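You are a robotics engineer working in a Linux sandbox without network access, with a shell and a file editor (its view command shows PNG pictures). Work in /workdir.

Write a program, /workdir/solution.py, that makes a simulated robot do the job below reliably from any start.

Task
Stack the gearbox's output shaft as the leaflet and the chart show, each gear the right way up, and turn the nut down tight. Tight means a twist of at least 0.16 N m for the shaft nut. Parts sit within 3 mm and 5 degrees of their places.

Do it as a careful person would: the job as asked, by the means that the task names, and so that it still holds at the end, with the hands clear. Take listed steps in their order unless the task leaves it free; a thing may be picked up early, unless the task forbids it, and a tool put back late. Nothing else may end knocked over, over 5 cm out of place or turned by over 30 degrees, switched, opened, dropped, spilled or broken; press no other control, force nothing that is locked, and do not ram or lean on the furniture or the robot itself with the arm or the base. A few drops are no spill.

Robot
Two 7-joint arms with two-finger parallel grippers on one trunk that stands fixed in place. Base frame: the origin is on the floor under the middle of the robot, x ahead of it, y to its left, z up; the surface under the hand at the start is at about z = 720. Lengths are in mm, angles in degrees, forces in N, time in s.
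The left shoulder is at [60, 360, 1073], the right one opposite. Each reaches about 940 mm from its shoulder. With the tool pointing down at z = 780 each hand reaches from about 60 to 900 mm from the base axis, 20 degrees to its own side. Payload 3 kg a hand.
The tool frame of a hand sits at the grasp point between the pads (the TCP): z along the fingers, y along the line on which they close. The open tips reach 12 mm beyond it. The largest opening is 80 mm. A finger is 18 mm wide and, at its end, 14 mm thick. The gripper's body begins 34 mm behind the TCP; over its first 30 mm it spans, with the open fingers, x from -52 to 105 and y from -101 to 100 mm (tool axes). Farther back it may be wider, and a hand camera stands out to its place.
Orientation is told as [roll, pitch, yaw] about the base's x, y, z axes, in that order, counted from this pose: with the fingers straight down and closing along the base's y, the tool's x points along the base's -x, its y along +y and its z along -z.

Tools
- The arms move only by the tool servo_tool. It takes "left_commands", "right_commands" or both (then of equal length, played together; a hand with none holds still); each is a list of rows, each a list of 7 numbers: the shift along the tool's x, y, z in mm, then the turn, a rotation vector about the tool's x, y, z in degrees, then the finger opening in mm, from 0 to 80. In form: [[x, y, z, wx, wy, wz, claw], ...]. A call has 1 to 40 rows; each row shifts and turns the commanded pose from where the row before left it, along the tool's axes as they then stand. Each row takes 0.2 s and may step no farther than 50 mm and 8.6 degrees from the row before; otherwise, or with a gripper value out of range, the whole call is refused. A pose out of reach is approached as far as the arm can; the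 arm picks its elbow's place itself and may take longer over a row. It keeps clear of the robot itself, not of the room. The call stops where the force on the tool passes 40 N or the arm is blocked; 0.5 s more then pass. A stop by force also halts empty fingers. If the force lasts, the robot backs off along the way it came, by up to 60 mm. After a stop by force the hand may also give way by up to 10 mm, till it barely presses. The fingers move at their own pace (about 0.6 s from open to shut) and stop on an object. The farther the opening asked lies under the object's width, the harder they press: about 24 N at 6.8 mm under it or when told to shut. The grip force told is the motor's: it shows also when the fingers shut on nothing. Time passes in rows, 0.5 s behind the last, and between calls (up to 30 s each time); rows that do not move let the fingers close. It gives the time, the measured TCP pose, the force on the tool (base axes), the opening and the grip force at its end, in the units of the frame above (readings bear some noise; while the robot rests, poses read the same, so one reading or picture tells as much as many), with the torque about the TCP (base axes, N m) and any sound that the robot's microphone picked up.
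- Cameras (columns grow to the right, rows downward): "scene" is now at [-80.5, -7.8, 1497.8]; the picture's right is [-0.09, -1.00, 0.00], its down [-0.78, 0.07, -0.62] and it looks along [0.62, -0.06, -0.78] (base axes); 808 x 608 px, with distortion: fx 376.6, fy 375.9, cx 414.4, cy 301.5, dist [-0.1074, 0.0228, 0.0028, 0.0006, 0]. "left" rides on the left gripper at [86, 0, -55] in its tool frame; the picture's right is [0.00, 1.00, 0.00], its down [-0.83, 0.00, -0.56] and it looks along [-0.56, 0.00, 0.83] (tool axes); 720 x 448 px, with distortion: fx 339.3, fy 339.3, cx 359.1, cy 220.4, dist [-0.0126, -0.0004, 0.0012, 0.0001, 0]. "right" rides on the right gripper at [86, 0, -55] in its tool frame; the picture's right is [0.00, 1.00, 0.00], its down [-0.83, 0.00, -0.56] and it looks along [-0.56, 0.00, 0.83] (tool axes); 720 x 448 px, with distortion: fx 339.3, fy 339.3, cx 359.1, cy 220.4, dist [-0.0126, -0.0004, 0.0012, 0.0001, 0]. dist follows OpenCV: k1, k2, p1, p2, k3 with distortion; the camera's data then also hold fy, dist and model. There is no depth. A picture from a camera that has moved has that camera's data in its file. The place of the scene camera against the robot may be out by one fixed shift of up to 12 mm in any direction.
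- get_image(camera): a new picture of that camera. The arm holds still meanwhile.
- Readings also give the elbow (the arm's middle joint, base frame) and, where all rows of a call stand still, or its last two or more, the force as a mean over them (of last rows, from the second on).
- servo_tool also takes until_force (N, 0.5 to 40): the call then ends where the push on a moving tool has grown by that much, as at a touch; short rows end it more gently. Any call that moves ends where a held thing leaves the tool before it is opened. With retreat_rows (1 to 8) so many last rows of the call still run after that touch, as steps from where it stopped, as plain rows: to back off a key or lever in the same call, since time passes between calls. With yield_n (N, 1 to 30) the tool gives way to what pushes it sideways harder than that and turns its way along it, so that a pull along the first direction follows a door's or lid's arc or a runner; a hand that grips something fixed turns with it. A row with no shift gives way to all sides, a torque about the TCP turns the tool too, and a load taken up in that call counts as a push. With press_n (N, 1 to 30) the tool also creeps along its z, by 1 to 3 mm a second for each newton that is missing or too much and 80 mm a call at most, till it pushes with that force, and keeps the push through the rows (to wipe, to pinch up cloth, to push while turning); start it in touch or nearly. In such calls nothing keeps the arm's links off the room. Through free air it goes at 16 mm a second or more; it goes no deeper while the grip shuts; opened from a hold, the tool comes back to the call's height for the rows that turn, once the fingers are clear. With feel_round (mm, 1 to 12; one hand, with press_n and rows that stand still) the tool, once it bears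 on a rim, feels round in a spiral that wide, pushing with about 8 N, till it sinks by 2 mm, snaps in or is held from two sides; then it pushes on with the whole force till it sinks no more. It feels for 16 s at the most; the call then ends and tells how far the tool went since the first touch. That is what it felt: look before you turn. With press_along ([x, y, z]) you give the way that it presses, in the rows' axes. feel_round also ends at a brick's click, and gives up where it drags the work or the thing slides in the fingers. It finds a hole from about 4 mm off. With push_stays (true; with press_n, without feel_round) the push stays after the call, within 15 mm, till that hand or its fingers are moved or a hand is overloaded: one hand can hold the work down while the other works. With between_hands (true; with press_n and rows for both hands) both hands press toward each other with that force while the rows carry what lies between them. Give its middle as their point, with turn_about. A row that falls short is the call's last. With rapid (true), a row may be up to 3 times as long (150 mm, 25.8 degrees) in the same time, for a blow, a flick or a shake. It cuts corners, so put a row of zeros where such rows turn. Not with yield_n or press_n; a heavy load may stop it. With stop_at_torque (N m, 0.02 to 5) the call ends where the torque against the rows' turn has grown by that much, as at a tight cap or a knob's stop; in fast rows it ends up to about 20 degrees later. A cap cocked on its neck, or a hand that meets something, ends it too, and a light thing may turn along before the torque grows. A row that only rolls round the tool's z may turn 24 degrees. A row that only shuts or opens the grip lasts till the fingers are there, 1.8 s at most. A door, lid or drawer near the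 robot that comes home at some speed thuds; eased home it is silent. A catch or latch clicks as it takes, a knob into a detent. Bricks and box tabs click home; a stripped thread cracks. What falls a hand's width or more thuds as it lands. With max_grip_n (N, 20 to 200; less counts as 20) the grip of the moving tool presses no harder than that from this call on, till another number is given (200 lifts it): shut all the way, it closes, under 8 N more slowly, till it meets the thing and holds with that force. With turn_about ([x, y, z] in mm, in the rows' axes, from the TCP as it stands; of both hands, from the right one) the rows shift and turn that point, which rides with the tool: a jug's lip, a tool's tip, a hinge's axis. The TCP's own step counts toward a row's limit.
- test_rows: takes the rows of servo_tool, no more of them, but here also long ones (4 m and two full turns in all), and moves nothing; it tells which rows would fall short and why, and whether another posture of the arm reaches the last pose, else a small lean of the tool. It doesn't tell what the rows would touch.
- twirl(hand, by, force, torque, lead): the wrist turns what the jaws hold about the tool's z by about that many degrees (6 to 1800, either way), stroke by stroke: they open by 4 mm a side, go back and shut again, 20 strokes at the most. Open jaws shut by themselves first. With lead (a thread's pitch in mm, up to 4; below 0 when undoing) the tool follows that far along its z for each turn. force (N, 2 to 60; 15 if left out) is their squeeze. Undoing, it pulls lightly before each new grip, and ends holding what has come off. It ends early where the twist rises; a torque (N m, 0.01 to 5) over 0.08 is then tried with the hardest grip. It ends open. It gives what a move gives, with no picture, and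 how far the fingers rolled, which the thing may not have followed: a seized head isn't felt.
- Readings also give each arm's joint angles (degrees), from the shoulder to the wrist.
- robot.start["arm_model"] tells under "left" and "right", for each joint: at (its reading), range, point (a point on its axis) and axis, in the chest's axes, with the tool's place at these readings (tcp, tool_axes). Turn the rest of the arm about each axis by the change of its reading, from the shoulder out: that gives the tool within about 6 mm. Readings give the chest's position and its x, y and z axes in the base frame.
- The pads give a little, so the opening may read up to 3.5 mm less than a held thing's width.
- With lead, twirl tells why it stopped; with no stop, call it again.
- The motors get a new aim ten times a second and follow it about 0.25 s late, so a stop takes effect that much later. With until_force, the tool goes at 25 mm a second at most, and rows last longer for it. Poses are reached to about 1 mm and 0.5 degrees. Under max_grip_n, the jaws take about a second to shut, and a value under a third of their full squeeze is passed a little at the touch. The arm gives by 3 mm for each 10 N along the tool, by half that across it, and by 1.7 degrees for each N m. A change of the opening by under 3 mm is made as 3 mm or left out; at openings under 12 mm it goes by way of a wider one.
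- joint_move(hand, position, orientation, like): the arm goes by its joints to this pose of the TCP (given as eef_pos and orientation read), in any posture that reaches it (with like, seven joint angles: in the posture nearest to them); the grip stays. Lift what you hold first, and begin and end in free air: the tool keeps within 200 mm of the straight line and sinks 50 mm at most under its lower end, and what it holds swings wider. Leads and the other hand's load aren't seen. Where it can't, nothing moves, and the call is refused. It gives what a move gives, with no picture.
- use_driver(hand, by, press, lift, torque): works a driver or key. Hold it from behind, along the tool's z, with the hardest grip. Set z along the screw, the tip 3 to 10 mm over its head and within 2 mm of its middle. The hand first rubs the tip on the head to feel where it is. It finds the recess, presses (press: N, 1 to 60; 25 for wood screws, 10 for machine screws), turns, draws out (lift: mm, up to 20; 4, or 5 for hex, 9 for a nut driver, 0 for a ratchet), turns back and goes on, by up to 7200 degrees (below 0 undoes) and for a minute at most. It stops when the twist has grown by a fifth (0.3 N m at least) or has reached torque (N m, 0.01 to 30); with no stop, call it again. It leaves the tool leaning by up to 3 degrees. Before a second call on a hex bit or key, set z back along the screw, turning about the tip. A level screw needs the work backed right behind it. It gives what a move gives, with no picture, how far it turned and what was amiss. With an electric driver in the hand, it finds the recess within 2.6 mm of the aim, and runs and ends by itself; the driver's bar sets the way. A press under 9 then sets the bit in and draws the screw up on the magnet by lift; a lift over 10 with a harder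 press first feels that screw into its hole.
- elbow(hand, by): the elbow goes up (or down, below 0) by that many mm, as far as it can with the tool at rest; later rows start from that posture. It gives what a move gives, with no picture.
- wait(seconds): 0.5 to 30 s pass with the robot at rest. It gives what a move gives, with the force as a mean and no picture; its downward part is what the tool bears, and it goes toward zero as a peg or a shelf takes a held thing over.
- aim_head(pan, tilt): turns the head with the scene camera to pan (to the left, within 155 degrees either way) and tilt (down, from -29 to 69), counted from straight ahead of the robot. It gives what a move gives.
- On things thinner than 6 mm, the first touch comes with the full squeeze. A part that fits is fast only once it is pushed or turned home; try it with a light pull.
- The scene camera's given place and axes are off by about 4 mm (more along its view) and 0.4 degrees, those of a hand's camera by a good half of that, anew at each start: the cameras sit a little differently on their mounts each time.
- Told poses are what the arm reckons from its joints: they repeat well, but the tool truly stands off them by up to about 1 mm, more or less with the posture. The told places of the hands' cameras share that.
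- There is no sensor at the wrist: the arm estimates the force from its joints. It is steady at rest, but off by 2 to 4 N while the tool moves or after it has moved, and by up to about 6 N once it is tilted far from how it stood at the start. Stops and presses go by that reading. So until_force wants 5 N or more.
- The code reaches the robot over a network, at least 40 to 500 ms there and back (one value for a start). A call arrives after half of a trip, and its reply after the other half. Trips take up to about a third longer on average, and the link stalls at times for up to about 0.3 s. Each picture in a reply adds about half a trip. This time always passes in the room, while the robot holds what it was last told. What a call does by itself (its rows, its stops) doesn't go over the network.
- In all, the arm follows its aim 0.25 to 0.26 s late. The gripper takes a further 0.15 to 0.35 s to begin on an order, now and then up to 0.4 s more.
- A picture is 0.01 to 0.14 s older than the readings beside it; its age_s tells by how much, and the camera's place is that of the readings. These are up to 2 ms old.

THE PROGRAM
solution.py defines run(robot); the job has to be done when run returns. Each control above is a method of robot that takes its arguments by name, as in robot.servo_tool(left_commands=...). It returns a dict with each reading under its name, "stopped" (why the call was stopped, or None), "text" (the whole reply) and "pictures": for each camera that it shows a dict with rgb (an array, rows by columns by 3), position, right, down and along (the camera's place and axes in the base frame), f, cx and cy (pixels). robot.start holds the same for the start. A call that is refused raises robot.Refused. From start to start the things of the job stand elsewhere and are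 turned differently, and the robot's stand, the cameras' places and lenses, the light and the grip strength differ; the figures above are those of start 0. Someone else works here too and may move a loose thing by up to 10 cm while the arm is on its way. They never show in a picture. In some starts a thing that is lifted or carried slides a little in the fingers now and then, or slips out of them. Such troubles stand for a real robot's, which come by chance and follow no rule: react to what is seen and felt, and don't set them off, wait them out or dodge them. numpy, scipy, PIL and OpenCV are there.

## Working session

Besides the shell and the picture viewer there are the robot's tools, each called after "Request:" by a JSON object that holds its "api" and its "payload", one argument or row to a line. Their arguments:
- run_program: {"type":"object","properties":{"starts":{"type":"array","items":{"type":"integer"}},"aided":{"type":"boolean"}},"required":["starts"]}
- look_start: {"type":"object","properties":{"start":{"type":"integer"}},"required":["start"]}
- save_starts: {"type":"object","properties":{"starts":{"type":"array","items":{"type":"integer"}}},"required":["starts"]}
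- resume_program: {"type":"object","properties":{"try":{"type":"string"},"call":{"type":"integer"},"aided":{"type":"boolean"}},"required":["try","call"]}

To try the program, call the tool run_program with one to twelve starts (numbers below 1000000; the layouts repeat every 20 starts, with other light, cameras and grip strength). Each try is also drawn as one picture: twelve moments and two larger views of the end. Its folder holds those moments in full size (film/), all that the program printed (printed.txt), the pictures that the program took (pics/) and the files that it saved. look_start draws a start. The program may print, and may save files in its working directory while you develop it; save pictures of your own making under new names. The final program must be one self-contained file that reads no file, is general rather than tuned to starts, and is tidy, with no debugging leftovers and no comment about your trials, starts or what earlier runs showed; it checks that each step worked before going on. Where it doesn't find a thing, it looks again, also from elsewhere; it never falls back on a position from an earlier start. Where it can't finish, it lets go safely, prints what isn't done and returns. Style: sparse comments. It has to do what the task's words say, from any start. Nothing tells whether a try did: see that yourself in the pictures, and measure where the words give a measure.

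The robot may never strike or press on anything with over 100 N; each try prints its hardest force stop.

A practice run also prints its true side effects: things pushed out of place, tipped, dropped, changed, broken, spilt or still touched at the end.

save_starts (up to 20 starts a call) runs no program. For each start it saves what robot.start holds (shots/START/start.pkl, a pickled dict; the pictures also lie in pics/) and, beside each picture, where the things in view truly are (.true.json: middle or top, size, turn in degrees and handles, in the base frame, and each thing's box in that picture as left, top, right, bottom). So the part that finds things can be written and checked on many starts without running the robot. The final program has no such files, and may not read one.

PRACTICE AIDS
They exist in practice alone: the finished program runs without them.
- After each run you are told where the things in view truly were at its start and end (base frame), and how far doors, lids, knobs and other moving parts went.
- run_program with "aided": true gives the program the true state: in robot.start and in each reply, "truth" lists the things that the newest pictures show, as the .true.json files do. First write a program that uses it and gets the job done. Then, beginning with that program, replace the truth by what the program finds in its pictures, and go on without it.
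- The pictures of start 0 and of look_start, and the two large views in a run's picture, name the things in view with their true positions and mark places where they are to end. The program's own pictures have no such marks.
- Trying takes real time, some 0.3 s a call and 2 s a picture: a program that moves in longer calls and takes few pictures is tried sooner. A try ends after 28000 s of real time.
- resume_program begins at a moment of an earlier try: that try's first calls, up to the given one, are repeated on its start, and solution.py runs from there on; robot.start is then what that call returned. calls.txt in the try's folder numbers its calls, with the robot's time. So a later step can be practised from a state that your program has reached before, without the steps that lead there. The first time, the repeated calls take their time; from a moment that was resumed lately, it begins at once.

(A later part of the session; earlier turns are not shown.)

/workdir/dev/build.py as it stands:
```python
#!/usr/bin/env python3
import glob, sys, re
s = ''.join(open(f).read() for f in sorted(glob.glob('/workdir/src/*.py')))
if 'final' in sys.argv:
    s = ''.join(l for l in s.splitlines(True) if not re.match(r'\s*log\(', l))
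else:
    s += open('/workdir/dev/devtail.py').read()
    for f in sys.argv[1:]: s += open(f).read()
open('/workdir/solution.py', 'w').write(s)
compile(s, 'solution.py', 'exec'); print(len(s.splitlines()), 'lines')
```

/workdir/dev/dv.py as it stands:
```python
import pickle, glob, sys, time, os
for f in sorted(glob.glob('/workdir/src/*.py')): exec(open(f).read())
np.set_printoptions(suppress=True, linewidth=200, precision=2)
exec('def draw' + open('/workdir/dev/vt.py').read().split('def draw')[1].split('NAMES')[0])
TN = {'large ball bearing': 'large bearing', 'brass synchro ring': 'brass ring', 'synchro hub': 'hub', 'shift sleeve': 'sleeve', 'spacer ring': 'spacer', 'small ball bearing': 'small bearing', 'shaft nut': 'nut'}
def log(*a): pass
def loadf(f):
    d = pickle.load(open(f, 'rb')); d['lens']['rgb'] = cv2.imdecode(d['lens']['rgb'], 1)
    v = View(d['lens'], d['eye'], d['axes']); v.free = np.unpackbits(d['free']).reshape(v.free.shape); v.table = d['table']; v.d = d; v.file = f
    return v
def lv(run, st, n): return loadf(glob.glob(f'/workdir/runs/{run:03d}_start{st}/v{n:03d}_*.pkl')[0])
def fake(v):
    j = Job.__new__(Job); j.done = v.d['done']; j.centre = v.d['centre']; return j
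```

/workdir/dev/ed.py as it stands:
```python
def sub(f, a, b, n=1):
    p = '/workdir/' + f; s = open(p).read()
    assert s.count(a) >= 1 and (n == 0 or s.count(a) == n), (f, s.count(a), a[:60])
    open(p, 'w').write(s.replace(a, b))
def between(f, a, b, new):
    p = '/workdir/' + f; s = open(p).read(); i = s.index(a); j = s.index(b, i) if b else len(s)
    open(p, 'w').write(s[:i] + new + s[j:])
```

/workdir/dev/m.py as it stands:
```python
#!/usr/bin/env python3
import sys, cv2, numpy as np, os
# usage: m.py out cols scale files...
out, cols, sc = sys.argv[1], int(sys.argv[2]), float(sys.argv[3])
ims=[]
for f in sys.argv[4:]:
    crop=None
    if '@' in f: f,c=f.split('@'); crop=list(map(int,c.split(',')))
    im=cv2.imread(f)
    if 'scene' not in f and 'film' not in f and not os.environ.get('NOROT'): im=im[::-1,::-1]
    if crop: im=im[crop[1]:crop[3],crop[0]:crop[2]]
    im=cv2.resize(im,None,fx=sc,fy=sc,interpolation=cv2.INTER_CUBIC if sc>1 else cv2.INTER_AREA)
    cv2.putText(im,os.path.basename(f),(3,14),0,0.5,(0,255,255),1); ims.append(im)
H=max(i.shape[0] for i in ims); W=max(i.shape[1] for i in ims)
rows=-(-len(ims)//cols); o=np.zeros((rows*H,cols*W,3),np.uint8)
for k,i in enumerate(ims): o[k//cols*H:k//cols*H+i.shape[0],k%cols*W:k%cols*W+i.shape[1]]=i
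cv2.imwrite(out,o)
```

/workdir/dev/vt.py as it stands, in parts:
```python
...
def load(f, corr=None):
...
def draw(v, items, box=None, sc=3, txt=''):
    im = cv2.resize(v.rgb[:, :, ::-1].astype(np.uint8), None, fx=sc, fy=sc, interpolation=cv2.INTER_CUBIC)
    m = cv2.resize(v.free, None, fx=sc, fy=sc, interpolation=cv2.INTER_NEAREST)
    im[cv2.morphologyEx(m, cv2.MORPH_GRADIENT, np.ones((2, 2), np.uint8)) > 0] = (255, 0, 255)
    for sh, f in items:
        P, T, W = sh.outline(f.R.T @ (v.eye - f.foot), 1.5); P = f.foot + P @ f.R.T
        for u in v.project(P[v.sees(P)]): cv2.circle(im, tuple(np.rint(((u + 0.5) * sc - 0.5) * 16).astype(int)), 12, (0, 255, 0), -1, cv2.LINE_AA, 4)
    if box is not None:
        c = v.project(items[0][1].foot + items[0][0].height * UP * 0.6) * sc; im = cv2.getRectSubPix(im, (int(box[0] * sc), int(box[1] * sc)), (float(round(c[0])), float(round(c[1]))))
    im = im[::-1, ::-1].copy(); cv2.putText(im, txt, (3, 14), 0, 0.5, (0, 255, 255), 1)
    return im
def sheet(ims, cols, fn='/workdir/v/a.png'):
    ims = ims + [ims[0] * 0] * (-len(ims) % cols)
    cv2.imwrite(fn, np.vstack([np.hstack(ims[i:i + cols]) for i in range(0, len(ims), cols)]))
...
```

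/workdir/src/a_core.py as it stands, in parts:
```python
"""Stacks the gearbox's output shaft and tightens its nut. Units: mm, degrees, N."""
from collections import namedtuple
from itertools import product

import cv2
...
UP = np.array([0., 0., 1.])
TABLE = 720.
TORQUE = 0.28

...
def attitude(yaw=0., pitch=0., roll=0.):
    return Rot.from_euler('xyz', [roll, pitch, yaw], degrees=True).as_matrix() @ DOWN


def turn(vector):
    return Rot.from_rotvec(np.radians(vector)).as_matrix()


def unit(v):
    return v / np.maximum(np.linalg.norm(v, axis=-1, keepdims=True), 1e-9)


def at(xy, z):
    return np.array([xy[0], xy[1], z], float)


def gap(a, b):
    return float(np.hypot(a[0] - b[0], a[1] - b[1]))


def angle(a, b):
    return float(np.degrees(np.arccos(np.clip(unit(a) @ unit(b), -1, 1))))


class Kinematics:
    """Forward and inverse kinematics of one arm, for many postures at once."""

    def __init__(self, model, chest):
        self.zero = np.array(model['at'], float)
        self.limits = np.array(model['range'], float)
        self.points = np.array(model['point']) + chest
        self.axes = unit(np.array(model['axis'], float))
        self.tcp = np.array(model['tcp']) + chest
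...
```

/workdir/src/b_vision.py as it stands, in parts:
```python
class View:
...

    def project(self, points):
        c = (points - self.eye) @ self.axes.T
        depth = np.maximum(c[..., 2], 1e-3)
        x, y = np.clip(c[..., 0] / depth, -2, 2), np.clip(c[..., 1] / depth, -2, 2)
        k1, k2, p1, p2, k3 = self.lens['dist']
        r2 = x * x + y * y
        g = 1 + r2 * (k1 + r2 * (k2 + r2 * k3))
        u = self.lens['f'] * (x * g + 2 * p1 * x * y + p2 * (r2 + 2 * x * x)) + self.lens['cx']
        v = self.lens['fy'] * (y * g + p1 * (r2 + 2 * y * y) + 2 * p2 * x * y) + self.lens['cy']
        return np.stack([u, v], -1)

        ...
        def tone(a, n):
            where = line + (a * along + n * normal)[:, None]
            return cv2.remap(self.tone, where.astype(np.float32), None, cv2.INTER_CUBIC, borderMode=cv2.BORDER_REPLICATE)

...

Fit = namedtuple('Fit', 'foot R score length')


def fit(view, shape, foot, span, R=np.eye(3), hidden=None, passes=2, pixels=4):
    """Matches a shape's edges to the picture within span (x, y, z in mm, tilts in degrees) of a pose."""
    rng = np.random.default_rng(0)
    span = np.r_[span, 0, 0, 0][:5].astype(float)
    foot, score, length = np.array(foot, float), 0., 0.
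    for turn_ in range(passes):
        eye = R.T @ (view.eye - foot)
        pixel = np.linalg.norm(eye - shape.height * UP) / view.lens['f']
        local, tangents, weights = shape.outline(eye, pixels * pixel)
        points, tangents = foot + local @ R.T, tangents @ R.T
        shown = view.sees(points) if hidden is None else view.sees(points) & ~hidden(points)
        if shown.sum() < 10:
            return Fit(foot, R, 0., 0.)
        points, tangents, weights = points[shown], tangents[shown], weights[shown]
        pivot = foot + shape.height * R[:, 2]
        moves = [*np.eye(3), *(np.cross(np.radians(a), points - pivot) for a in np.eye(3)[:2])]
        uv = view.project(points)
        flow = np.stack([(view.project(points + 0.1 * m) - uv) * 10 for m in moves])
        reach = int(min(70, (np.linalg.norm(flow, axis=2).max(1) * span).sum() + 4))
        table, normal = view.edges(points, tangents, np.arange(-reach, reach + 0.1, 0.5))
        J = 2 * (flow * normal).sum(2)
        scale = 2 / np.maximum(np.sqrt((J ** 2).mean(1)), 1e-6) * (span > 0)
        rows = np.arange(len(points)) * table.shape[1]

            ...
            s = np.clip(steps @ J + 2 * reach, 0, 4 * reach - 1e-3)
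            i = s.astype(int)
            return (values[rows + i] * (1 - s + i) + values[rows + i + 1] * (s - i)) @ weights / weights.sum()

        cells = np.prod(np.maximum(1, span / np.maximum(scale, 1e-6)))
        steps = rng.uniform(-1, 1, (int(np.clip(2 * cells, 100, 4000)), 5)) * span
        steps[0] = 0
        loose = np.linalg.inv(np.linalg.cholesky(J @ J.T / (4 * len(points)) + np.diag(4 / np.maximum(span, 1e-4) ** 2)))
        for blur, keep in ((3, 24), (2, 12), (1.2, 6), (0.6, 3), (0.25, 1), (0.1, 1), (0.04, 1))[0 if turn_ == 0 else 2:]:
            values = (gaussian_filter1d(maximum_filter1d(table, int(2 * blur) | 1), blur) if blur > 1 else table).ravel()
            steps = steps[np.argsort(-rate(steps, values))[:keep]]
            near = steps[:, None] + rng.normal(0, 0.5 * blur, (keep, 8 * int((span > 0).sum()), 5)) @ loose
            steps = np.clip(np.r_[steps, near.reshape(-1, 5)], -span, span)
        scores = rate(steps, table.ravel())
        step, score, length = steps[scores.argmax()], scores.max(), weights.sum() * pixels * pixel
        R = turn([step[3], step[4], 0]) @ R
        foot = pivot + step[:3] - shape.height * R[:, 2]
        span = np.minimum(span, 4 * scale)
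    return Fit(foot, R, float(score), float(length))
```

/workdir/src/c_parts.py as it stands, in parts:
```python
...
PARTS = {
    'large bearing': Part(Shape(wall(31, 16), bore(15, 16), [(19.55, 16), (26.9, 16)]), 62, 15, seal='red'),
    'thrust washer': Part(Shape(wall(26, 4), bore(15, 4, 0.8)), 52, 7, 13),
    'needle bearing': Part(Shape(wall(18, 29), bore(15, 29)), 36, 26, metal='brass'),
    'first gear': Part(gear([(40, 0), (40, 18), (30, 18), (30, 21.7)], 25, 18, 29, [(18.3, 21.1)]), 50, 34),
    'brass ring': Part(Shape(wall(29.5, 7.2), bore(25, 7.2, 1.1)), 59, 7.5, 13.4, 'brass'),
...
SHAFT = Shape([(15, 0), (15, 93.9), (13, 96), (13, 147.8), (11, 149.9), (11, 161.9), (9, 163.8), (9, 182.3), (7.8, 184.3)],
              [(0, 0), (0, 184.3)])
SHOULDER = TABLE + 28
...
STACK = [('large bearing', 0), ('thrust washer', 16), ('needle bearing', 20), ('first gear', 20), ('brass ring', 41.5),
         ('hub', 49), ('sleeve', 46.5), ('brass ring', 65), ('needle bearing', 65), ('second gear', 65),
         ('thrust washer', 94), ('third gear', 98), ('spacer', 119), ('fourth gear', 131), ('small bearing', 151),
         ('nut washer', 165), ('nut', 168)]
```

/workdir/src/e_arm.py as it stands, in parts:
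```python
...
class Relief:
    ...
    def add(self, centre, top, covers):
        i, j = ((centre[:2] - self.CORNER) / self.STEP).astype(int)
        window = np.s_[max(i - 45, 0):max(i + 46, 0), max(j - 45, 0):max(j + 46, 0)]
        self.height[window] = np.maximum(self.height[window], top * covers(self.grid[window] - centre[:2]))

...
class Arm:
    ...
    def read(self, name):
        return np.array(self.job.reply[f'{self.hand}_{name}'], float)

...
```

View /workdir/v/a.png

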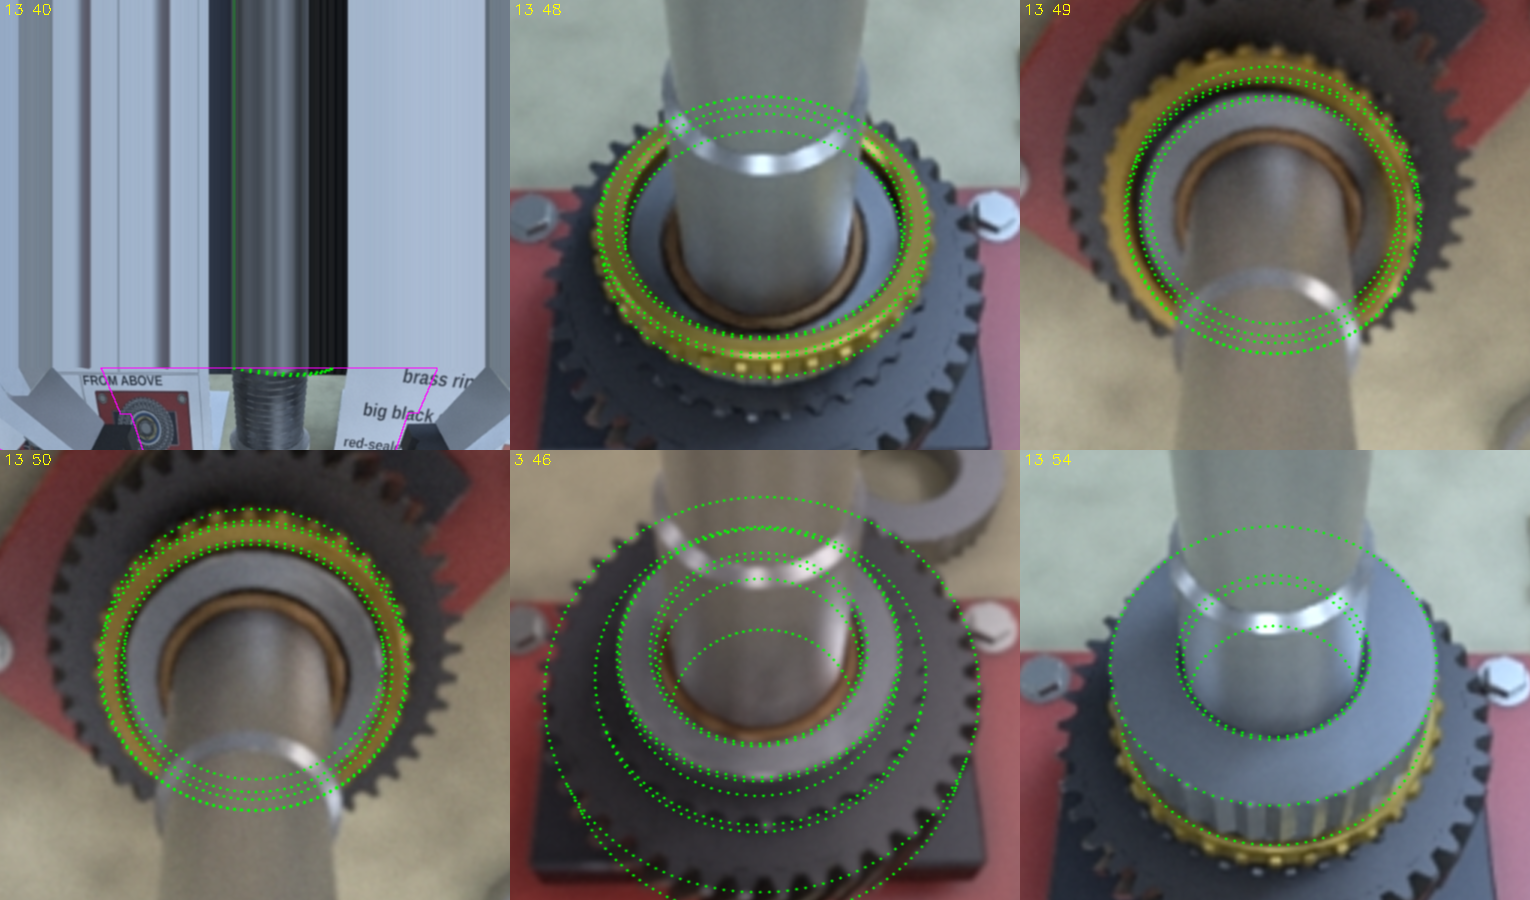

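```bash
cd /workdir && W=420 dev/lg 011 5 'twirl|nut ' | tail -12; W=420 dev/lg 011 3 'twirl|nut ' | tail -9; tail -22 runs/011_start5/calls.txt | cut -c1-150; python3 - <<'EOF'
import json,glob
s=set()
for f in glob.glob('/workdir/shots/*/pics/*scene.true.json'):
    d=json.load(open(f)); d=d if isinstance(d,list) else d.get('things',d)
    for t in d: s.add((t['name'],t.get('tilt')))
print(sorted(s))
EOF
```

```text
[530 v78] look [(small bearing, (11.4)), (nut washer, (2.6))] [0.73 -0.39]
[566 v80] plan nut washer [149.9 -173.33] right 3.97 [0. 0. 3.] [14. 36. -0. 124. -0. 21. 11.]
[569 v81] look [(nut washer, (9.5)), (spacer, (0.7))] [-1.11 -0.38]
[589 v83] JUDGE nut washer mine True true True
[589 v83] SEAT nut washer True [(nut washer, [-0.0, -0.0], 164.5, 0), (small ball, [-0.0, -0.0], 151.0, 0)]
[590 v83] plan nut [-113.01 -425.] right 3.58 [0. 0. 1.] [-23. 22. -0. 168. -0. -10. -24.]
[669 v85] twirl [chest axes: [[1.0, 0.0, 0.0], [0.0, 1.0, 0.0], [0.0, 0.0, 1.0]], head pan, tilt: [-3.6, 55.5], fingers rolled: 720.0, strokes: 5] [0.67 -0. 192.97] [1.2 0.7 -0.4] [0.4 -0.8 -0.3] [(nut washer, [-0.0, -0.0], 164.5, 0), (small ball, [-0.0, -0.0], 151.0, 0)]
[669 v86] nut [-0.1 -0.12 7.46] 0.46
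[723 v86] twirl [chest axes: [[1.0, 0.0, 0.0], [0.0, 1.0, 0.0], [0.0, 0.0, 1.0]], head pan, tilt: [-3.6, 55.5], fingers rolled: 720.0, strokes: 5] [1.67 -0.2 189.67] [2. 0.6 -0.5] [-0.6 0.8 0.4] [(nut washer, [-0.0, -0.0], 164.5, 0), (small ball, [-0.0, -0.0], 151.0, 0)]
[723 v87] nut [-0.39 -0.15 4.54] 0.48
[784 v87] twirl [head pan, tilt: [-3.6, 55.5], fingers rolled: 675.0, strokes: 6, stopped: the twist at the wrist rose to the torque asked for] [-0.23 -0.6 185.47] [1.7 -1.5 61.] [-1.5 1.9 0.] [(nut washer, [-0.0, -0.0], 164.5, 0), (small ball, [-0.0, -0.0], 151.0, 0)]
[784 v88] nut [0.29 0.22 1.2] 0.47
[646 v97] plan nut [13.18 -181.77] right -0.41 [0. 0. 20.] [14. 33. -0. 131. 0. 16. -6.]
[714 v99] twirl [head pan, tilt: [-4.2, 48.0], stops so far: 1, the hardest at 40 N, fingers rolled: 720.0, strokes: 5] [0.48 0.08 192.31] [-0.1 0.7 0.] [0.7 0.1 -0.6] [(nut washer, [1.0, -1.0], 164.5, 0), (small ball, [1.0, -0.0], 151.0, 0)]
[714 v100] nut [-0.83 0.16 8.15] 0.41
[767 v100] twirl [head pan, tilt: [-4.2, 48.0], stops so far: 1, the hardest at 40 N, fingers rolled: 720.0, strokes: 5] [0.08 0.08 189.21] [0.2 1. 0.] [0.6 0.3 -0.2] [(nut washer, [1.0, -1.0], 164.5, 0), (small ball, [1.0, -0.0], 151.0, 0)]
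[767 v101] nut [-0.72 0.1 5.07] 0.42
[820 v101] twirl [head pan, tilt: [-4.2, 48.0], stops so far: 1, the hardest at 40 N, fingers rolled: 720.0, strokes: 5] [0.38 -0.02 186.71] [0.8 0.9 0.1] [0.4 0.8 1.4] [(nut washer, [1.0, -1.0], 164.5, 0), (small ball, [1.0, -0.0], 151.0, 0)]
[820 v102] nut [-1.16 0.01 2.29] 0.42
[858 v102] twirl [stops so far: 1, the hardest at 40 N, fingers rolled: 382.0, strokes: 4, stopped: the twist at the wrist rose to the torque asked for] [0.68 -0.02 184.81] [1.1 0.9 1.1] [0.8 0. 1.9] [(nut washer, [1.0, -1.0], 164.5, 0), (small ball, [1.0, -0.0], 151.0, 0)]
[858 v103] nut [-2.24 -0.08 1.14] 0.41
429 600.1 s servo_tool
430 601.4 s servo_tool
431 605.0 s servo_tool
432 608.1 s joint_move
433 609.8 s servo_tool
434 609.9 s get_image
435 611.6 s servo_tool
436 612.4 s servo_tool
437 613.2 s servo_tool
438 614.1 s servo_tool
439 614.9 s servo_tool
440 617.1 s servo_tool
441 669.2 s twirl
442 669.3 s get_image
443 670.3 s servo_tool
444 723.1 s twirl
445 723.3 s get_image
446 724.2 s servo_tool
447 784.5 s twirl
448 784.6 s get_image
449 785.8 s servo_tool
450 787.8 s joint_move
[('brass synchro ring', 0), ('first gear', 0), ('fourth gear', 0), ('large ball bearing', 0), ('needle bearing', 0), ('nut washer', 0), ('second gear', 0), ('shift sleeve', 0), ('small ball bearing', 0), ('spacer ring', 0), ('synchro hub', 0), ('third gear', 0), ('thrust washer', 0)]
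```

```bash
cd /workdir && cat > dev/x1.py <<'EOF'

def run(robot):
    rep = robot.start
    def show(tag):
        print(tag, rep['time'], rep['stopped'], rep['right_eef_pos'], rep['right_orientation'], rep['right_force'], rep['right_moment'], rep['right_opening'], rep.get('fingers rolled'), rep.get('strokes'), [l for l in rep['text'].split('\n') if 'sound' in l or 'heard' in l])
    show('start'); print([k for k in rep if k not in ('pictures',)])
    def pose(): return np.array(rep['right_eef_pos']), attitude(*rep['right_orientation'][::-1])
    p0 = pose()[0] + [0.23, 0.6, 0]
    def goto(p, R, claw, n=None, **o):
        q, Q = pose(); spin = np.degrees(Rot.from_matrix(Q.T @ R).as_rotvec()); n = n or int(np.linalg.norm(spin) / 8) + 1
        return robot.servo_tool(right_commands=[[*((Q @ turn(spin * i / n)).T @ (p - q) / n).tolist(), *(spin / n).tolist(), claw] for i in range(n)], **o)
    for k in range(4):
        rep = goto(at(p0, 748 + 185), attitude(0), 40); show('goto')
        rep = robot.twirl(hand='right', by=360, lead=1.5, torque=TORQUE); show('twirl')
        robot.get_image(camera='right')
    for yaw in (0, 20, 40):
        rep = goto(at(p0, 748 + 185), attitude(yaw), 40); show('goto')
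        rep = robot.servo_tool(right_commands=[[0] * 7]); show('grip')
        rep = goto(pose()[0], turn([0, 0, -30]) @ pose()[1], 0, 30, stop_at_torque=0.28); show('own')
        rep = robot.wait(seconds=1); show('wait')
        rep = robot.servo_tool(right_commands=[[0] * 6 + [40]]); show('open')
EOF
python3 dev/build.py dev/x1.py
```

```text
1069 lines
```

Request:
{"api": "resume_program", "payload": {
  "try": "011_start5",
  "call": 447
}}

```text
start 5: the program ran to its end; ended at 866 s after 27 calls; force stops 0; side effects: none; picture: runs/012_start5/film.png
truly, at the start (base frame, mm): large ball bearing middle [472.0, 432.0, 728.0], turned -121.0 degrees; thrust washer middle [599.0, -309.0, 735.0], turned -87.0 degrees; needle bearing middle [307.0, -123.0, 734.0], turned -123.0 degrees; first gear middle [407.0, -306.0, 734.0], turned -172.0 degrees; brass synchro ring middle [559.0, 72.0, 737.0], turned -91.0 degrees; synchro hub middle [274.0, 129.0, 728.0], turned -100.0 degrees; shift sleeve middle [486.0, -437.0, 730.0], turned 130.0 degrees; brass synchro ring middle [561.0, 167.0, 737.0], turned -91.0 degrees; needle bearing middle [308.0, 269.0, 734.0], turned -159.0 degrees; second gear middle [391.0, 200.0, 734.0], turned -11.0 degrees; thrust washer middle [562.0, 257.0, 735.0], turned -91.0 degrees; third gear middle [373.0, 59.0, 731.0], turned -144.0 degrees; spacer ring middle [502.0, -172.0, 726.0], turned -45.0 degrees; fourth gear middle [392.0, -157.0, 730.0], turned 67.0 degrees; small ball bearing middle [292.0, -395.0, 727.0], turned 102.0 degrees; nut washer middle [594.0, -224.0, 734.0], turned -87.0 degrees
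truly, at the end (base frame, mm): large ball bearing middle [445.0, -50.0, 756.0], turned -121.0 degrees; thrust washer middle [445.0, -50.0, 766.0], turned -40.0 degrees; first gear middle [445.0, -49.0, 782.0], turned -172.0 degrees; brass synchro ring middle [445.0, -49.0, 793.0], turned -92.0 degrees; shift sleeve middle [446.0, -50.0, 804.0], turned 131.0 degrees; brass synchro ring middle [445.0, -49.0, 817.0], turned -30.0 degrees; second gear middle [444.0, -50.0, 827.0], turned -9.0 degrees; thrust washer middle [445.0, -50.0, 844.0], turned -40.0 degrees; third gear middle [445.0, -50.0, 856.0], turned -129.0 degrees; fourth gear middle [445.0, -50.0, 889.0], turned -8.0 degrees; small ball bearing middle [445.0, -50.0, 906.0], turned 102.0 degrees; nut washer middle [445.0, -50.0, 914.0], turned -90.0 degrees; shaft nut middle [445.0, -50.0, 924.0], turned -90.0 degrees; ribbed board middle [561.0, 165.0, 726.0], turned -91.0 degrees; ribbed board middle [596.0, -269.0, 726.0], turned -87.0 degrees; leaflet middle [745.0, 207.0, 853.0], turned -97.0 degrees
45.1, -49.8, 933.3] [0.0, -0.3, -0.2] [2.2, 3.0, 1.8] [-0.17, 0.32, -0.08] 41.7 None None []
twirl 827.7 the twist at the wrist rose to the torque asked for [445.0, -49.8, 933.3] [0.0, 0.2, -0.9] [-0.5, 1.9, 1.5] [-0.06, -0.01, -0.12] 41.7 1.0 2 []
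goto 828.7 None [445.1, -49.8, 933.2] [0.0, 0.2, 0.1] [-1.9, 1.9, 1.8] [-0.04, -0.15, -0.13] 41.7 None None []
twirl 841.7 the twist at the wrist rose to the torque asked for [444.9, -49.8, 933.2] [0.0, 0.3, -0.1] [-0.1, 0.0, 0.2] [0.07, 0.04, -0.05] 41.7 0.0 2 []
goto 842.7 None [444.9, -49.8, 933.2] [0.0, 0.3, -0.1] [-0.1, 0.1, 0.3] [0.07, 0.03, -0.05] 41.7 None None []
grip 844.4 None [445.0, -49.8, 933.3] [0.0, -0.2, 0.0] [0.8, 1.0, -0.2] [-0.12, 0.08, -0.04] 26.3 None None []
own 845.5 stopped in row 3 (right hand): the torque grew by the amount asked; the commanded pose is now the measured one [445.0, -49.8, 933.3] [0.0, -0.1, -0.2] [-0.9, 0.6, 0.0] [-0.06, -0.08, -0.01] 26.3 None None []
wait 847.1 None [445.0, -49.8, 933.3] [0.0, -0.1, -0.2] [-1.1, 0.8, 0.1] [-0.07, -0.07, -0.02] 26.3 None None []
open 848.3 None [445.0, -49.8, 933.3] [0.0, -0.2, -0.2] [-1.3, 0.7, 0.1] [-0.06, -0.08, -0.02] 40.3 None None []
goto 849.5 None [445.0, -49.8, 933.3] [0.0, -0.1, 20.1] [-1.7, 1.7, 0.5] [-0.1, -0.2, -0.15] 40.3 None None []
grip 850.8 None [445.0, -49.8, 933.3] [0.0, -0.1, 20.0] [-1.8, 1.6, 0.5] [-0.1, -0.21, -0.16] 29.6 None None []
own 856.8 stopped in row 22 (right hand): the torque grew by the amount asked; the commanded pose is now the measured one [445.1, -49.8, 933.4] [0.0, -0.2, 0.7] [0.3, 1.0, 2.2] [0.05, 0.02, -0.22] 26.3 None None []
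wait 858.4 None [445.1, -49.8, 933.4] [0.0, -0.2, 0.7] [0.4, 0.9, 2.0] [0.07, 0.03, -0.23] 26.3 None None []
open 859.6 None [445.1, -49.8, 933.4] [0.0, -0.2, 0.7] [0.4, 0.9, 2.1] [0.04, 0.03, -0.14] 40.3 None None []
goto 861.3 None [445.1, -49.7, 932.7] [0.1, -0.2, 40.3] [-1.2, 0.1, 1.6] [0.06, -0.16, -0.04] 40.3 None None []
grip 862.5 None [445.2, -49.8, 932.8] [0.1, -0.2, 40.2] [-0.5, 0.4, 1.2] [0.0, -0.11, 0.02] 29.6 None None []
own 863.6 stopped in row 3 (right hand): the torque grew by the amount asked; the commanded pose is now the measured one [445.3, -49.8, 932.8] [0.1, -0.2, 40.1] [-0.1, -0.4, 1.3] [0.06, -0.04, -0.08] 29.6 None None []
wait 865.2 None [445.3, -49.8, 932.8] [0.0, -0.2, 40.1] [0.2, -0.2, 1.2] [0.06, -0.03, -0.08] 29.6 None None []
open 866.4 None [445.3, -49.8, 932.7] [0.1, -0.2, 40.1] [-0.1, -0.4, 1.1] [0.07, -0.03, -0.06] 39.6 None None []
```

```bash
cd /workdir && head -8 runs/012_start5/printed.txt | cut -c1-420; ls runs/012_start5/pics | tail -5; python3 dev/m.py v/a.png 2 1 $(ls runs/012_start5/pics/*right.png | tail -1) ; cat > dev/x2.py <<'EOF'
exec(open('/workdir/dev/dv.py').read())
ims=[]
for run, st, n in [(11,5,88),(11,3,103),(11,13,95)]:
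    v = lv(run, st, n); print(v.file, v.d['pose'][0])
    ims.append(cv2.resize(v.rgb[::-1,::-1,::-1].astype(np.uint8)[120:400,250:470],None,fx=2.3,fy=2.3,interpolation=cv2.INTER_CUBIC))
sheet(ims,3)
EOF
python3 dev/x2.py; ls runs/011_start13/v09*
```

```text
start 784.5 the twist at the wrist rose to the torque asked for [445.0, -50.6, 933.7] [1.7, -1.5, 61.0] [-1.5, 1.9, 0.0] [-0.12, -0.1, -0.18] 41.7 675.0 6 []
['stopped', 'text', 'time', 'left_eef_pos', 'left_orientation', 'left_force', 'left_mean force', 'left_moment', 'left_opening', 'left_grasp_force', 'left_joint angles', 'left_elbow', 'right_eef_pos', 'right_orientation', 'right_force', 'right_mean force', 'right_moment', 'right_opening', 'right_grasp_force', 'right_joint angles', 'right_elbow', 'chest position', 'chest axes', 'head pan, tilt', 'fingers rolled', 'stro
goto 786.9 None [445.3, -49.7, 933.5] [0.1, -0.1, -0.1] [-1.7, 2.7, 0.2] [-0.22, -0.18, -0.11] 41.7 None None []
twirl 799.9 the twist at the wrist rose to the torque asked for [445.1, -49.8, 933.3] [0.0, 0.3, -1.0] [-0.4, 0.2, 0.4] [0.06, -0.11, -0.16] 41.7 1.0 2 []
goto 800.9 None [445.2, -49.8, 933.3] [0.0, -0.3, 0.4] [-0.6, 1.6, -0.3] [-0.03, -0.07, -0.12] 41.7 None None []
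twirl 813.6 the twist at the wrist rose to the torque asked for [445.1, -49.8, 933.3] [0.0, -0.3, -0.2] [1.9, 2.8, 1.9] [-0.14, 0.29, -0.07] 41.7 1.0 2 []
goto 814.7 None [445.1, -49.8, 933.3] [0.0, -0.3, -0.2] [2.2, 3.0, 1.8] [-0.17, 0.32, -0.08] 41.7 None None []
twirl 827.7 the twist at the wrist rose to the torque asked for [445.0, -49.8, 933.3] [0.0, 0.2, -0.9] [-0.5, 1.9, 1.5] [-0.06, -0.01, -0.12] 41.7 1.0 2 []
503_right.png
507_right.json
507_right.png
510_right.json
510_right.png
/workdir/runs/011_start5/v088_16_tighten.pkl [444.9 -50.5 933.6]
/workdir/runs/011_start3/v103_16_tighten.pkl [544.9 -49.9 933.1]
/workdir/runs/011_start13/v095_16_tighten.pkl [595.9 100.1 933. ]
runs/011_start13/v090_16_pick.pkl
runs/011_start13/v091_16_measure_hold.pkl
runs/011_start13/v092_16_tighten.pkl
runs/011_start13/v093_16_tighten.pkl
runs/011_start13/v094_16_tighten.pkl
runs/011_start13/v095_16_tighten.pkl
```

View /workdir/v/a.png

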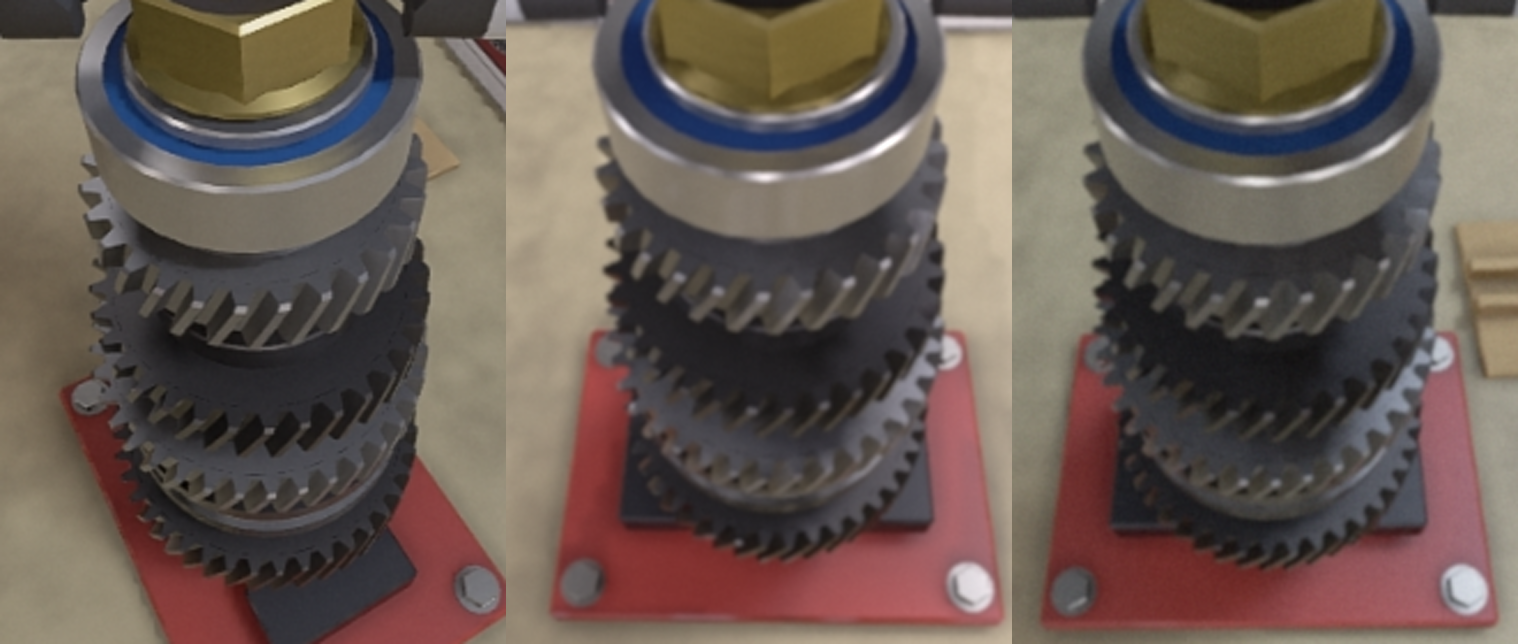

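```bash
cd /workdir && python3 - <<'EOF'
s=open('dev/x1.py').read()
s=s[:s.index('    for k in range(4):')].replace("; print([k for k in rep if k not in ('pictures',)])","")+'''    for t in (0.35, 0.45, 0.6, 0.8, 1.1, 1.5):
        rep = goto(at(p0, 748 + 185), attitude(0), 40)
        rep = robot.twirl(hand='right', by=120, lead=1.5, torque=t); show(t)
'''
open('dev/x1.py','w').write(s)
EOF
python3 dev/build.py dev/x1.py
```

```text
1062 lines
```

Request:
{"api": "resume_program", "payload": {
  "try": "011_start5",
  "call": 447
}}

```text
start 5: the program ran to its end; ended at 917 s after 12 calls; force stops 0; side effects: none; picture: runs/013_start5/film.png
truly, at the start (base frame, mm): large ball bearing middle [472.0, 432.0, 728.0], turned -121.0 degrees; thrust washer middle [599.0, -309.0, 735.0], turned -87.0 degrees; needle bearing middle [307.0, -123.0, 734.0], turned -123.0 degrees; first gear middle [407.0, -306.0, 734.0], turned -172.0 degrees; brass synchro ring middle [559.0, 72.0, 737.0], turned -91.0 degrees; synchro hub middle [274.0, 129.0, 728.0], turned -100.0 degrees; shift sleeve middle [486.0, -437.0, 730.0], turned 130.0 degrees; brass synchro ring middle [561.0, 167.0, 737.0], turned -91.0 degrees; needle bearing middle [308.0, 269.0, 734.0], turned -159.0 degrees; second gear middle [391.0, 200.0, 734.0], turned -11.0 degrees; thrust washer middle [562.0, 257.0, 735.0], turned -91.0 degrees; third gear middle [373.0, 59.0, 731.0], turned -144.0 degrees; spacer ring middle [502.0, -172.0, 726.0], turned -45.0 degrees; fourth gear middle [392.0, -157.0, 730.0], turned 67.0 degrees; small ball bearing middle [292.0, -395.0, 727.0], turned 102.0 degrees; nut washer middle [594.0, -224.0, 734.0], turned -87.0 degrees
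truly, at the end (base frame, mm): large ball bearing middle [445.0, -50.0, 756.0], turned -121.0 degrees; first gear middle [445.0, -49.0, 782.0], turned -172.0 degrees; shift sleeve middle [446.0, -50.0, 804.0], turned 131.0 degrees; second gear middle [444.0, -50.0, 827.0], turned -9.0 degrees; third gear middle [445.0, -50.0, 856.0], turned -129.0 degrees; fourth gear middle [445.0, -50.0, 889.0], turned -8.0 degrees; small ball bearing middle [445.0, -50.0, 906.0], turned 102.0 degrees; nut washer middle [445.0, -50.0, 914.0], turned -90.0 degrees; shaft nut middle [445.0, -50.0, 924.0], turned -90.0 degrees; ribbed board middle [561.0, 165.0, 726.0], turned -91.0 degrees; ribbed board middle [596.0, -269.0, 726.0], turned -87.0 degrees; leaflet middle [745.0, 207.0, 853.0], turned -97.0 degrees; section chart middle [779.0, -290.0, 853.0], turned -82.0 degrees
start 784.5 the twist at the wrist rose to the torque asked for [445.0, -50.6, 933.7] [1.7, -1.5, 61.0] [-1.5, 1.9, 0.0] [-0.12, -0.1, -0.18] 41.7 675.0 6 []
0.35 799.6 the twist at the wrist rose to the torque asked for [445.2, -49.8, 933.3] [0.0, 0.2, -1.4] [-1.4, 2.0, 0.1] [-0.17, -0.18, -0.14] 41.7 1.0 2 []
0.45 837.5 None [445.6, -49.8, 933.3] [0.0, 0.2, -5.0] [-1.4, 0.0, -0.2] [-0.06, -0.07, -0.15] 41.3 120.0 5 []
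0.6 858.1 None [444.8, -49.8, 933.2] [0.0, 0.0, 0.0] [0.7, 2.5, 0.0] [-0.17, 0.06, -0.09] 41.7 120.0 2 []
0.8 878.6 None [445.1, -49.6, 932.9] [0.0, -0.2, 0.1] [0.0, 0.9, 0.1] [0.1, 0.11, -0.14] 41.7 120.0 2 []
1.1 898.2 None [445.6, -49.6, 932.8] [0.0, 0.0, 0.3] [-3.4, 0.9, -1.1] [-0.13, -0.3, -0.01] 41.6 120.0 2 []
1.5 916.6 None [444.7, -49.7, 932.9] [0.0, -0.2, 0.0] [0.1, 1.5, 0.8] [-0.11, 0.08, -0.17] 41.6 120.0 2 []
```

```bash
cd /workdir && cp -r src src_011 && cat > /tmp/e.py <<'EOF'
exec(open('/workdir/dev/ed.py').read())
sub('src/a_core.py', '''class Kinematics:''', '''def tipped(axis):
    """The shortest turn that brings the vertical onto this axis."""
    return turn(unit(np.cross(UP, axis) + [1e-7, 0, 0]) * angle(UP, axis))


class Kinematics:''')
sub('src/a_core.py', 'from collections import namedtuple\n', 'from collections import namedtuple\nfrom copy import copy\n')
sub('src/a_core.py', 'TORQUE = 0.28', 'TORQUE = 0.22')
sub('src/b_vision.py', '''    def project(self, points):''', '''    def tuned(self, part):
        """The same view; for a brass part, with edges of hue rather than of brightness."""
        view = copy(self)
        if part.metal == 'brass':
            hue = np.log(self.tone + 10)
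            view.tone = np.dstack([110 * (hue - hue.mean(2, keepdims=True)), LUM * self.tone.mean(2)])
        return view

    def project(self, points):''')
sub('src/b_vision.py', "'foot R score length'", "'foot axis score shown'")
sub('src/b_vision.py', "span, R=np.eye(3), hidden", "span, axis=UP, hidden")
sub('src/b_vision.py', '''    foot, score, length = np.array(foot, float), 0., 0.
    for turn_ in range(passes):
''', '''    for stage in range(passes):
        R = tipped(axis)
''')
sub('src/b_vision.py', "return Fit(foot, R, 0., 0.)", "return Fit(foot, axis, 0., 0.)")
sub('src/b_vision.py', "pivot = foot + shape.height * R[:, 2]", "pivot = foot + lever * axis")
sub('src/b_vision.py', "    span = np.r_[span, 0, 0, 0][:5].astype(float)\n", "    span = np.r_[span, 0, 0, 0][:5].astype(float)\n    lever = shape.height * (1 + axis[2]) / 2\n")
sub('src/b_vision.py', "eye - shape.height * UP)", "eye - lever * UP)")
sub('src/b_vision.py', "for a in np.eye(3)[:2])]", "for a in R.T[:2])]")
sub('src/b_vision.py', "[0 if turn_ == 0 else 2:]", "[2 if stage else 0:]")
between('src/b_vision.py', "        step, score, length =", None, '''        step = steps[scores.argmax()]
        axis = turn(R[:, :2] @ step[3:]) @ axis
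        foot = pivot + step[:3] - lever * axis
        span = np.minimum(span, 4 * scale)
    return Fit(foot, axis, float(scores.max()), float(shown.mean()))
''')
EOF
python3 /tmp/e.py; cat > dev/lo.py <<'EOF'
exec(open('/workdir/dev/dv.py').read())
def locate(self, view, shaft, name, seat):
    shape, hidden, view = PARTS[name].shape, self.hidden(view, shaft), view.tuned(PARTS[name])
    play, tilt = min(shape.bore - 12, 7) if shape.bore > 16 else 2, 15 if shape.height < 8 else 8
    fits = [fit(view, shape, shaft + z * UP, [play, play, 7, tilt, tilt], hidden=hidden)
            for z in np.arange(seat + 4, 182, 12)]
    home = fit(view, shape, shaft + seat * UP, [1, 1, 2, 1, 1], hidden=hidden)
    found = max(fits + [home], key=lambda f: f.score * min(1, f.shown / 0.3) * (1.4 if f.foot[2] > shaft[2] + seat + 40 else 1.07 if f is home else 1))
    return found, home, max([f.score * min(1, f.shown / 0.3) for f in fits if f.foot[2] > shaft[2] + seat + 40] or [0])
fs = sorted(glob.glob('/workdir/runs/01[01]_*/v*_add.pkl') + glob.glob('/workdir/runs/01[01]_*/v*_seat_sideways.pkl'))
rows=[]
for f in fs:
    v = loadf(f); d = v.d; j = fake(v); name, seat = STACK[d['done']]
    if PARTS[name].metal != 'brass': continue
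    ts = [t for t in d['truth'] or [] if TN.get(t['name'], t['name']) == name and gap(t['centre'], j.centre) < 25]
    t = max(ts, key=lambda t: t['centre'][2])
    shaft = d['shaft']
    if 'side' in f:
        bare = fit(v, SHAFT, shaft, [4, 4, 3, 0.7, 0.7], hidden=lambda points: points[:, 2] < SHOULDER + seat + 50, passes=3)
        shaft = bare.foot + 130 * (bare.axis - UP)
    tz = t['centre'][2] - PARTS[name].shape.height / 2 - SHOULDER - seat
    s = f"{f[14:].replace('_start','/').replace('_seat_sideways','S').replace('.pkl','')[:15]} {name[:6]} {tz:.1f} {t['tilt']}"
    for LUM in (0, 0.4, 1):
        found, home, high = locate(j, v, shaft, name, seat)
        off = found.foot - shaft - seat*UP + PARTS[name].shape.height*(found.axis-UP); ray = unit(v.eye - found.foot - PARTS[name].shape.height*UP); al = off@ray
        s += f" | {al:.1f} {np.linalg.norm(off-al*ray):.1f} {angle(found.axis,UP):.1f} s{found.score:.2f} h{home.score:.2f} {high:.2f}"
    rows.append((d['done'], s))
for r in sorted(rows): print(r[1])
EOF
OMP_NUM_THREADS=1 timeout 550 python3 dev/lo.py | tr -s ' '; cat runs/01[01]_*/log.txt | grep 'look' | grep gear | tr -s ' ' | sed "s/'//g" | cut -d' ' -f4-9 | sort
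```

```text
010/0/v033_02_a needle -0.5 0 | -0.7 1.9 2.3 s0.25 h0.25 0.04 | -1.2 0.7 1.7 s0.28 h0.28 0.09 | -0.8 0.8 2.3 s0.35 h0.35 0.14
011/0/v042_02_a needle -0.5 0 | -1.4 0.9 0.9 s0.26 h0.26 0.04 | -1.3 0.9 0.8 s0.30 h0.30 0.07 | -0.8 0.8 2.0 s0.36 h0.36 0.14
011/13/v040_02_ needle -0.5 0 | -1.3 0.7 1.0 s0.26 h0.26 0.06 | -1.4 0.8 2.0 s0.30 h0.30 0.10 | -0.2 0.3 1.9 s0.37 h0.37 0.14
011/3/v042_02_a needle 0.5 0 | -1.8 0.5 1.9 s0.26 h0.26 0.06 | -0.2 0.3 1.0 s0.29 h0.29 0.10 | 0.1 0.6 2.0 s0.36 h0.36 0.14
011/5/v032_02_a needle -0.5 0 | -1.0 0.1 1.0 s0.26 h0.26 0.06 | -1.1 0.2 1.1 s0.28 h0.28 0.10 | 0.1 0.3 1.1 s0.35 h0.35 0.16
011/0/v050_04_a brass -0.1 0 | -0.2 1.0 1.1 s0.31 h0.31 0.06 | -0.9 1.2 1.1 s0.35 h0.35 0.06 | -0.4 1.4 1.2 s0.44 h0.44 0.09
011/13/v048_04_ brass 3.9 10 | 5.2 3.6 10.7 s0.31 h0.26 0.08 | 5.6 3.6 10.6 s0.34 h0.28 0.09 | 5.8 3.5 11.6 s0.40 h0.32 0.13
011/13/v049_04S brass 3.9 10 | 6.4 2.7 5.0 s0.26 h0.22 0.08 | -1.6 1.7 1.0 s0.27 h0.27 0.09 | -7.9 3.2 0.2 s0.43 h0.36 0.13
011/13/v050_04S brass -0.1 0 | -1.5 1.7 0.8 s0.31 h0.31 0.08 | 1.3 1.6 0.7 s0.33 h0.33 0.09 | 1.1 1.9 0.5 s0.39 h0.39 0.12
011/3/v050_04_a brass -0.1 0 | 0.3 0.6 1.3 s0.31 h0.31 0.07 | 0.7 0.6 1.1 s0.33 h0.33 0.06 | 2.0 0.3 0.5 s0.39 h0.39 0.12
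011/5/v040_04_a brass -0.1 0 | 4.2 1.3 2.3 s0.31 h0.31 0.08 | 4.0 1.3 2.2 s0.34 h0.34 0.09 | 2.3 1.3 0.7 s0.39 h0.39 0.09
011/13/v062_07_ brass 0.4 0 | 3.7 0.7 1.9 s0.31 h0.31 0.03 | 1.6 0.7 0.7 s0.33 h0.33 0.05 | 1.4 0.7 0.8 s0.38 h0.38 0.08
011/3/v063_07_a brass 0.4 0 | 1.2 0.9 1.0 s0.29 h0.29 0.03 | 0.8 0.9 0.4 s0.32 h0.32 0.06 | 0.6 0.9 0.4 s0.38 h0.38 0.09
011/5/v054_07_a brass 0.4 0 | 3.6 0.9 2.0 s0.31 h0.31 0.04 | 1.8 0.9 1.1 s0.33 h0.33 0.05 | 1.2 1.0 0.7 s0.38 h0.38 0.09
011/13/v066_08_ needle -0.5 0 | -1.7 0.4 2.0 s0.24 h0.24 0.07 | -0.4 0.3 2.7 s0.30 h0.30 0.08 | -0.0 0.4 2.7 s0.40 h0.40 0.14
011/3/v067_08_a needle -0.5 0 | -1.5 0.8 1.9 s0.23 h0.23 0.06 | -0.2 1.2 2.0 s0.27 h0.27 0.09 | -0.2 1.0 2.0 s0.39 h0.39 0.13
011/5/v059_08_a needle -0.5 0 | -0.3 0.3 1.3 s0.25 h0.25 0.07 | -0.2 0.5 2.2 s0.30 h0.30 0.07 | -0.0 0.7 2.1 s0.39 h0.39 0.12
[(first gear, (14.1)), (second gear, (13.9))]
[(first gear, (15.1)), (second gear, (14.5))]
[(fourth gear, (10.1)), (third gear, (2.2))]
[(fourth gear, (3.9)), (hub, (1.6))] [
[(fourth gear, (4.8)), (spacer, (2.1))] [-0.09
[(second gear, (16.0)), (first gear, (15.6))]
[(second gear, (16.2)), (first gear, (16.0))]
[(second gear, (16.8)), (first gear, (16.5))]
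[(second gear, (19.5)), (first gear, (19.1))]
[(second gear, (5.6)), (first gear, (3.7))]
[(second gear, (7.8)), (first gear, (5.5))]
[(second gear, (8.4)), (first gear, (6.1))]
[(second gear, (8.8)), (first gear, (6.1))]
[(sleeve, (13.3)), (second gear, (1.1))] [-0.52
[(sleeve, (9.2)), (second gear, (0.5))] [-0.6
[(third gear, (5.3)), (thrust washer, (1.1))]
[(third gear, (7.7)), (thrust washer, (1.7))]
[(third gear, (8.3)), (thrust washer, (1.4))]
```

```bash
cd /workdir && sed -i 's/P, T, W = sh.outline(f.R.T @ (v.eye - f.foot), 1.5); P = f.foot + P @ f.R.T/Q = tipped(f.axis); P, T, W = sh.outline(Q.T @ (v.eye - f.foot), 2.0); P = f.foot + P @ Q.T/' dev/vt.py && cat > dev/x2.py <<'EOF'
exec(open('/workdir/dev/dv.py').read())
ims=[]
for f in sorted(glob.glob('/workdir/runs/011_start[35]/v*_0[39]_pick.pkl')):
    v = loadf(f); name = STACK[v.d['done']][0]
    t = [t for t in v.d['truth'] if t['name']==name][0]
    if len(ims)>=8: break
    for n in ('first gear','second gear'):
        g = fit(v, PARTS[n].shape, at(t['centre'], TABLE), [3,3])
        ims.append(draw(v, [(PARTS[n].shape, g)], (190,170), 2, f'{name} as {n} {g.score:.2f}'))
sheet(ims,4)
EOF
python3 dev/x2.py
```

```text
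(no output)
```

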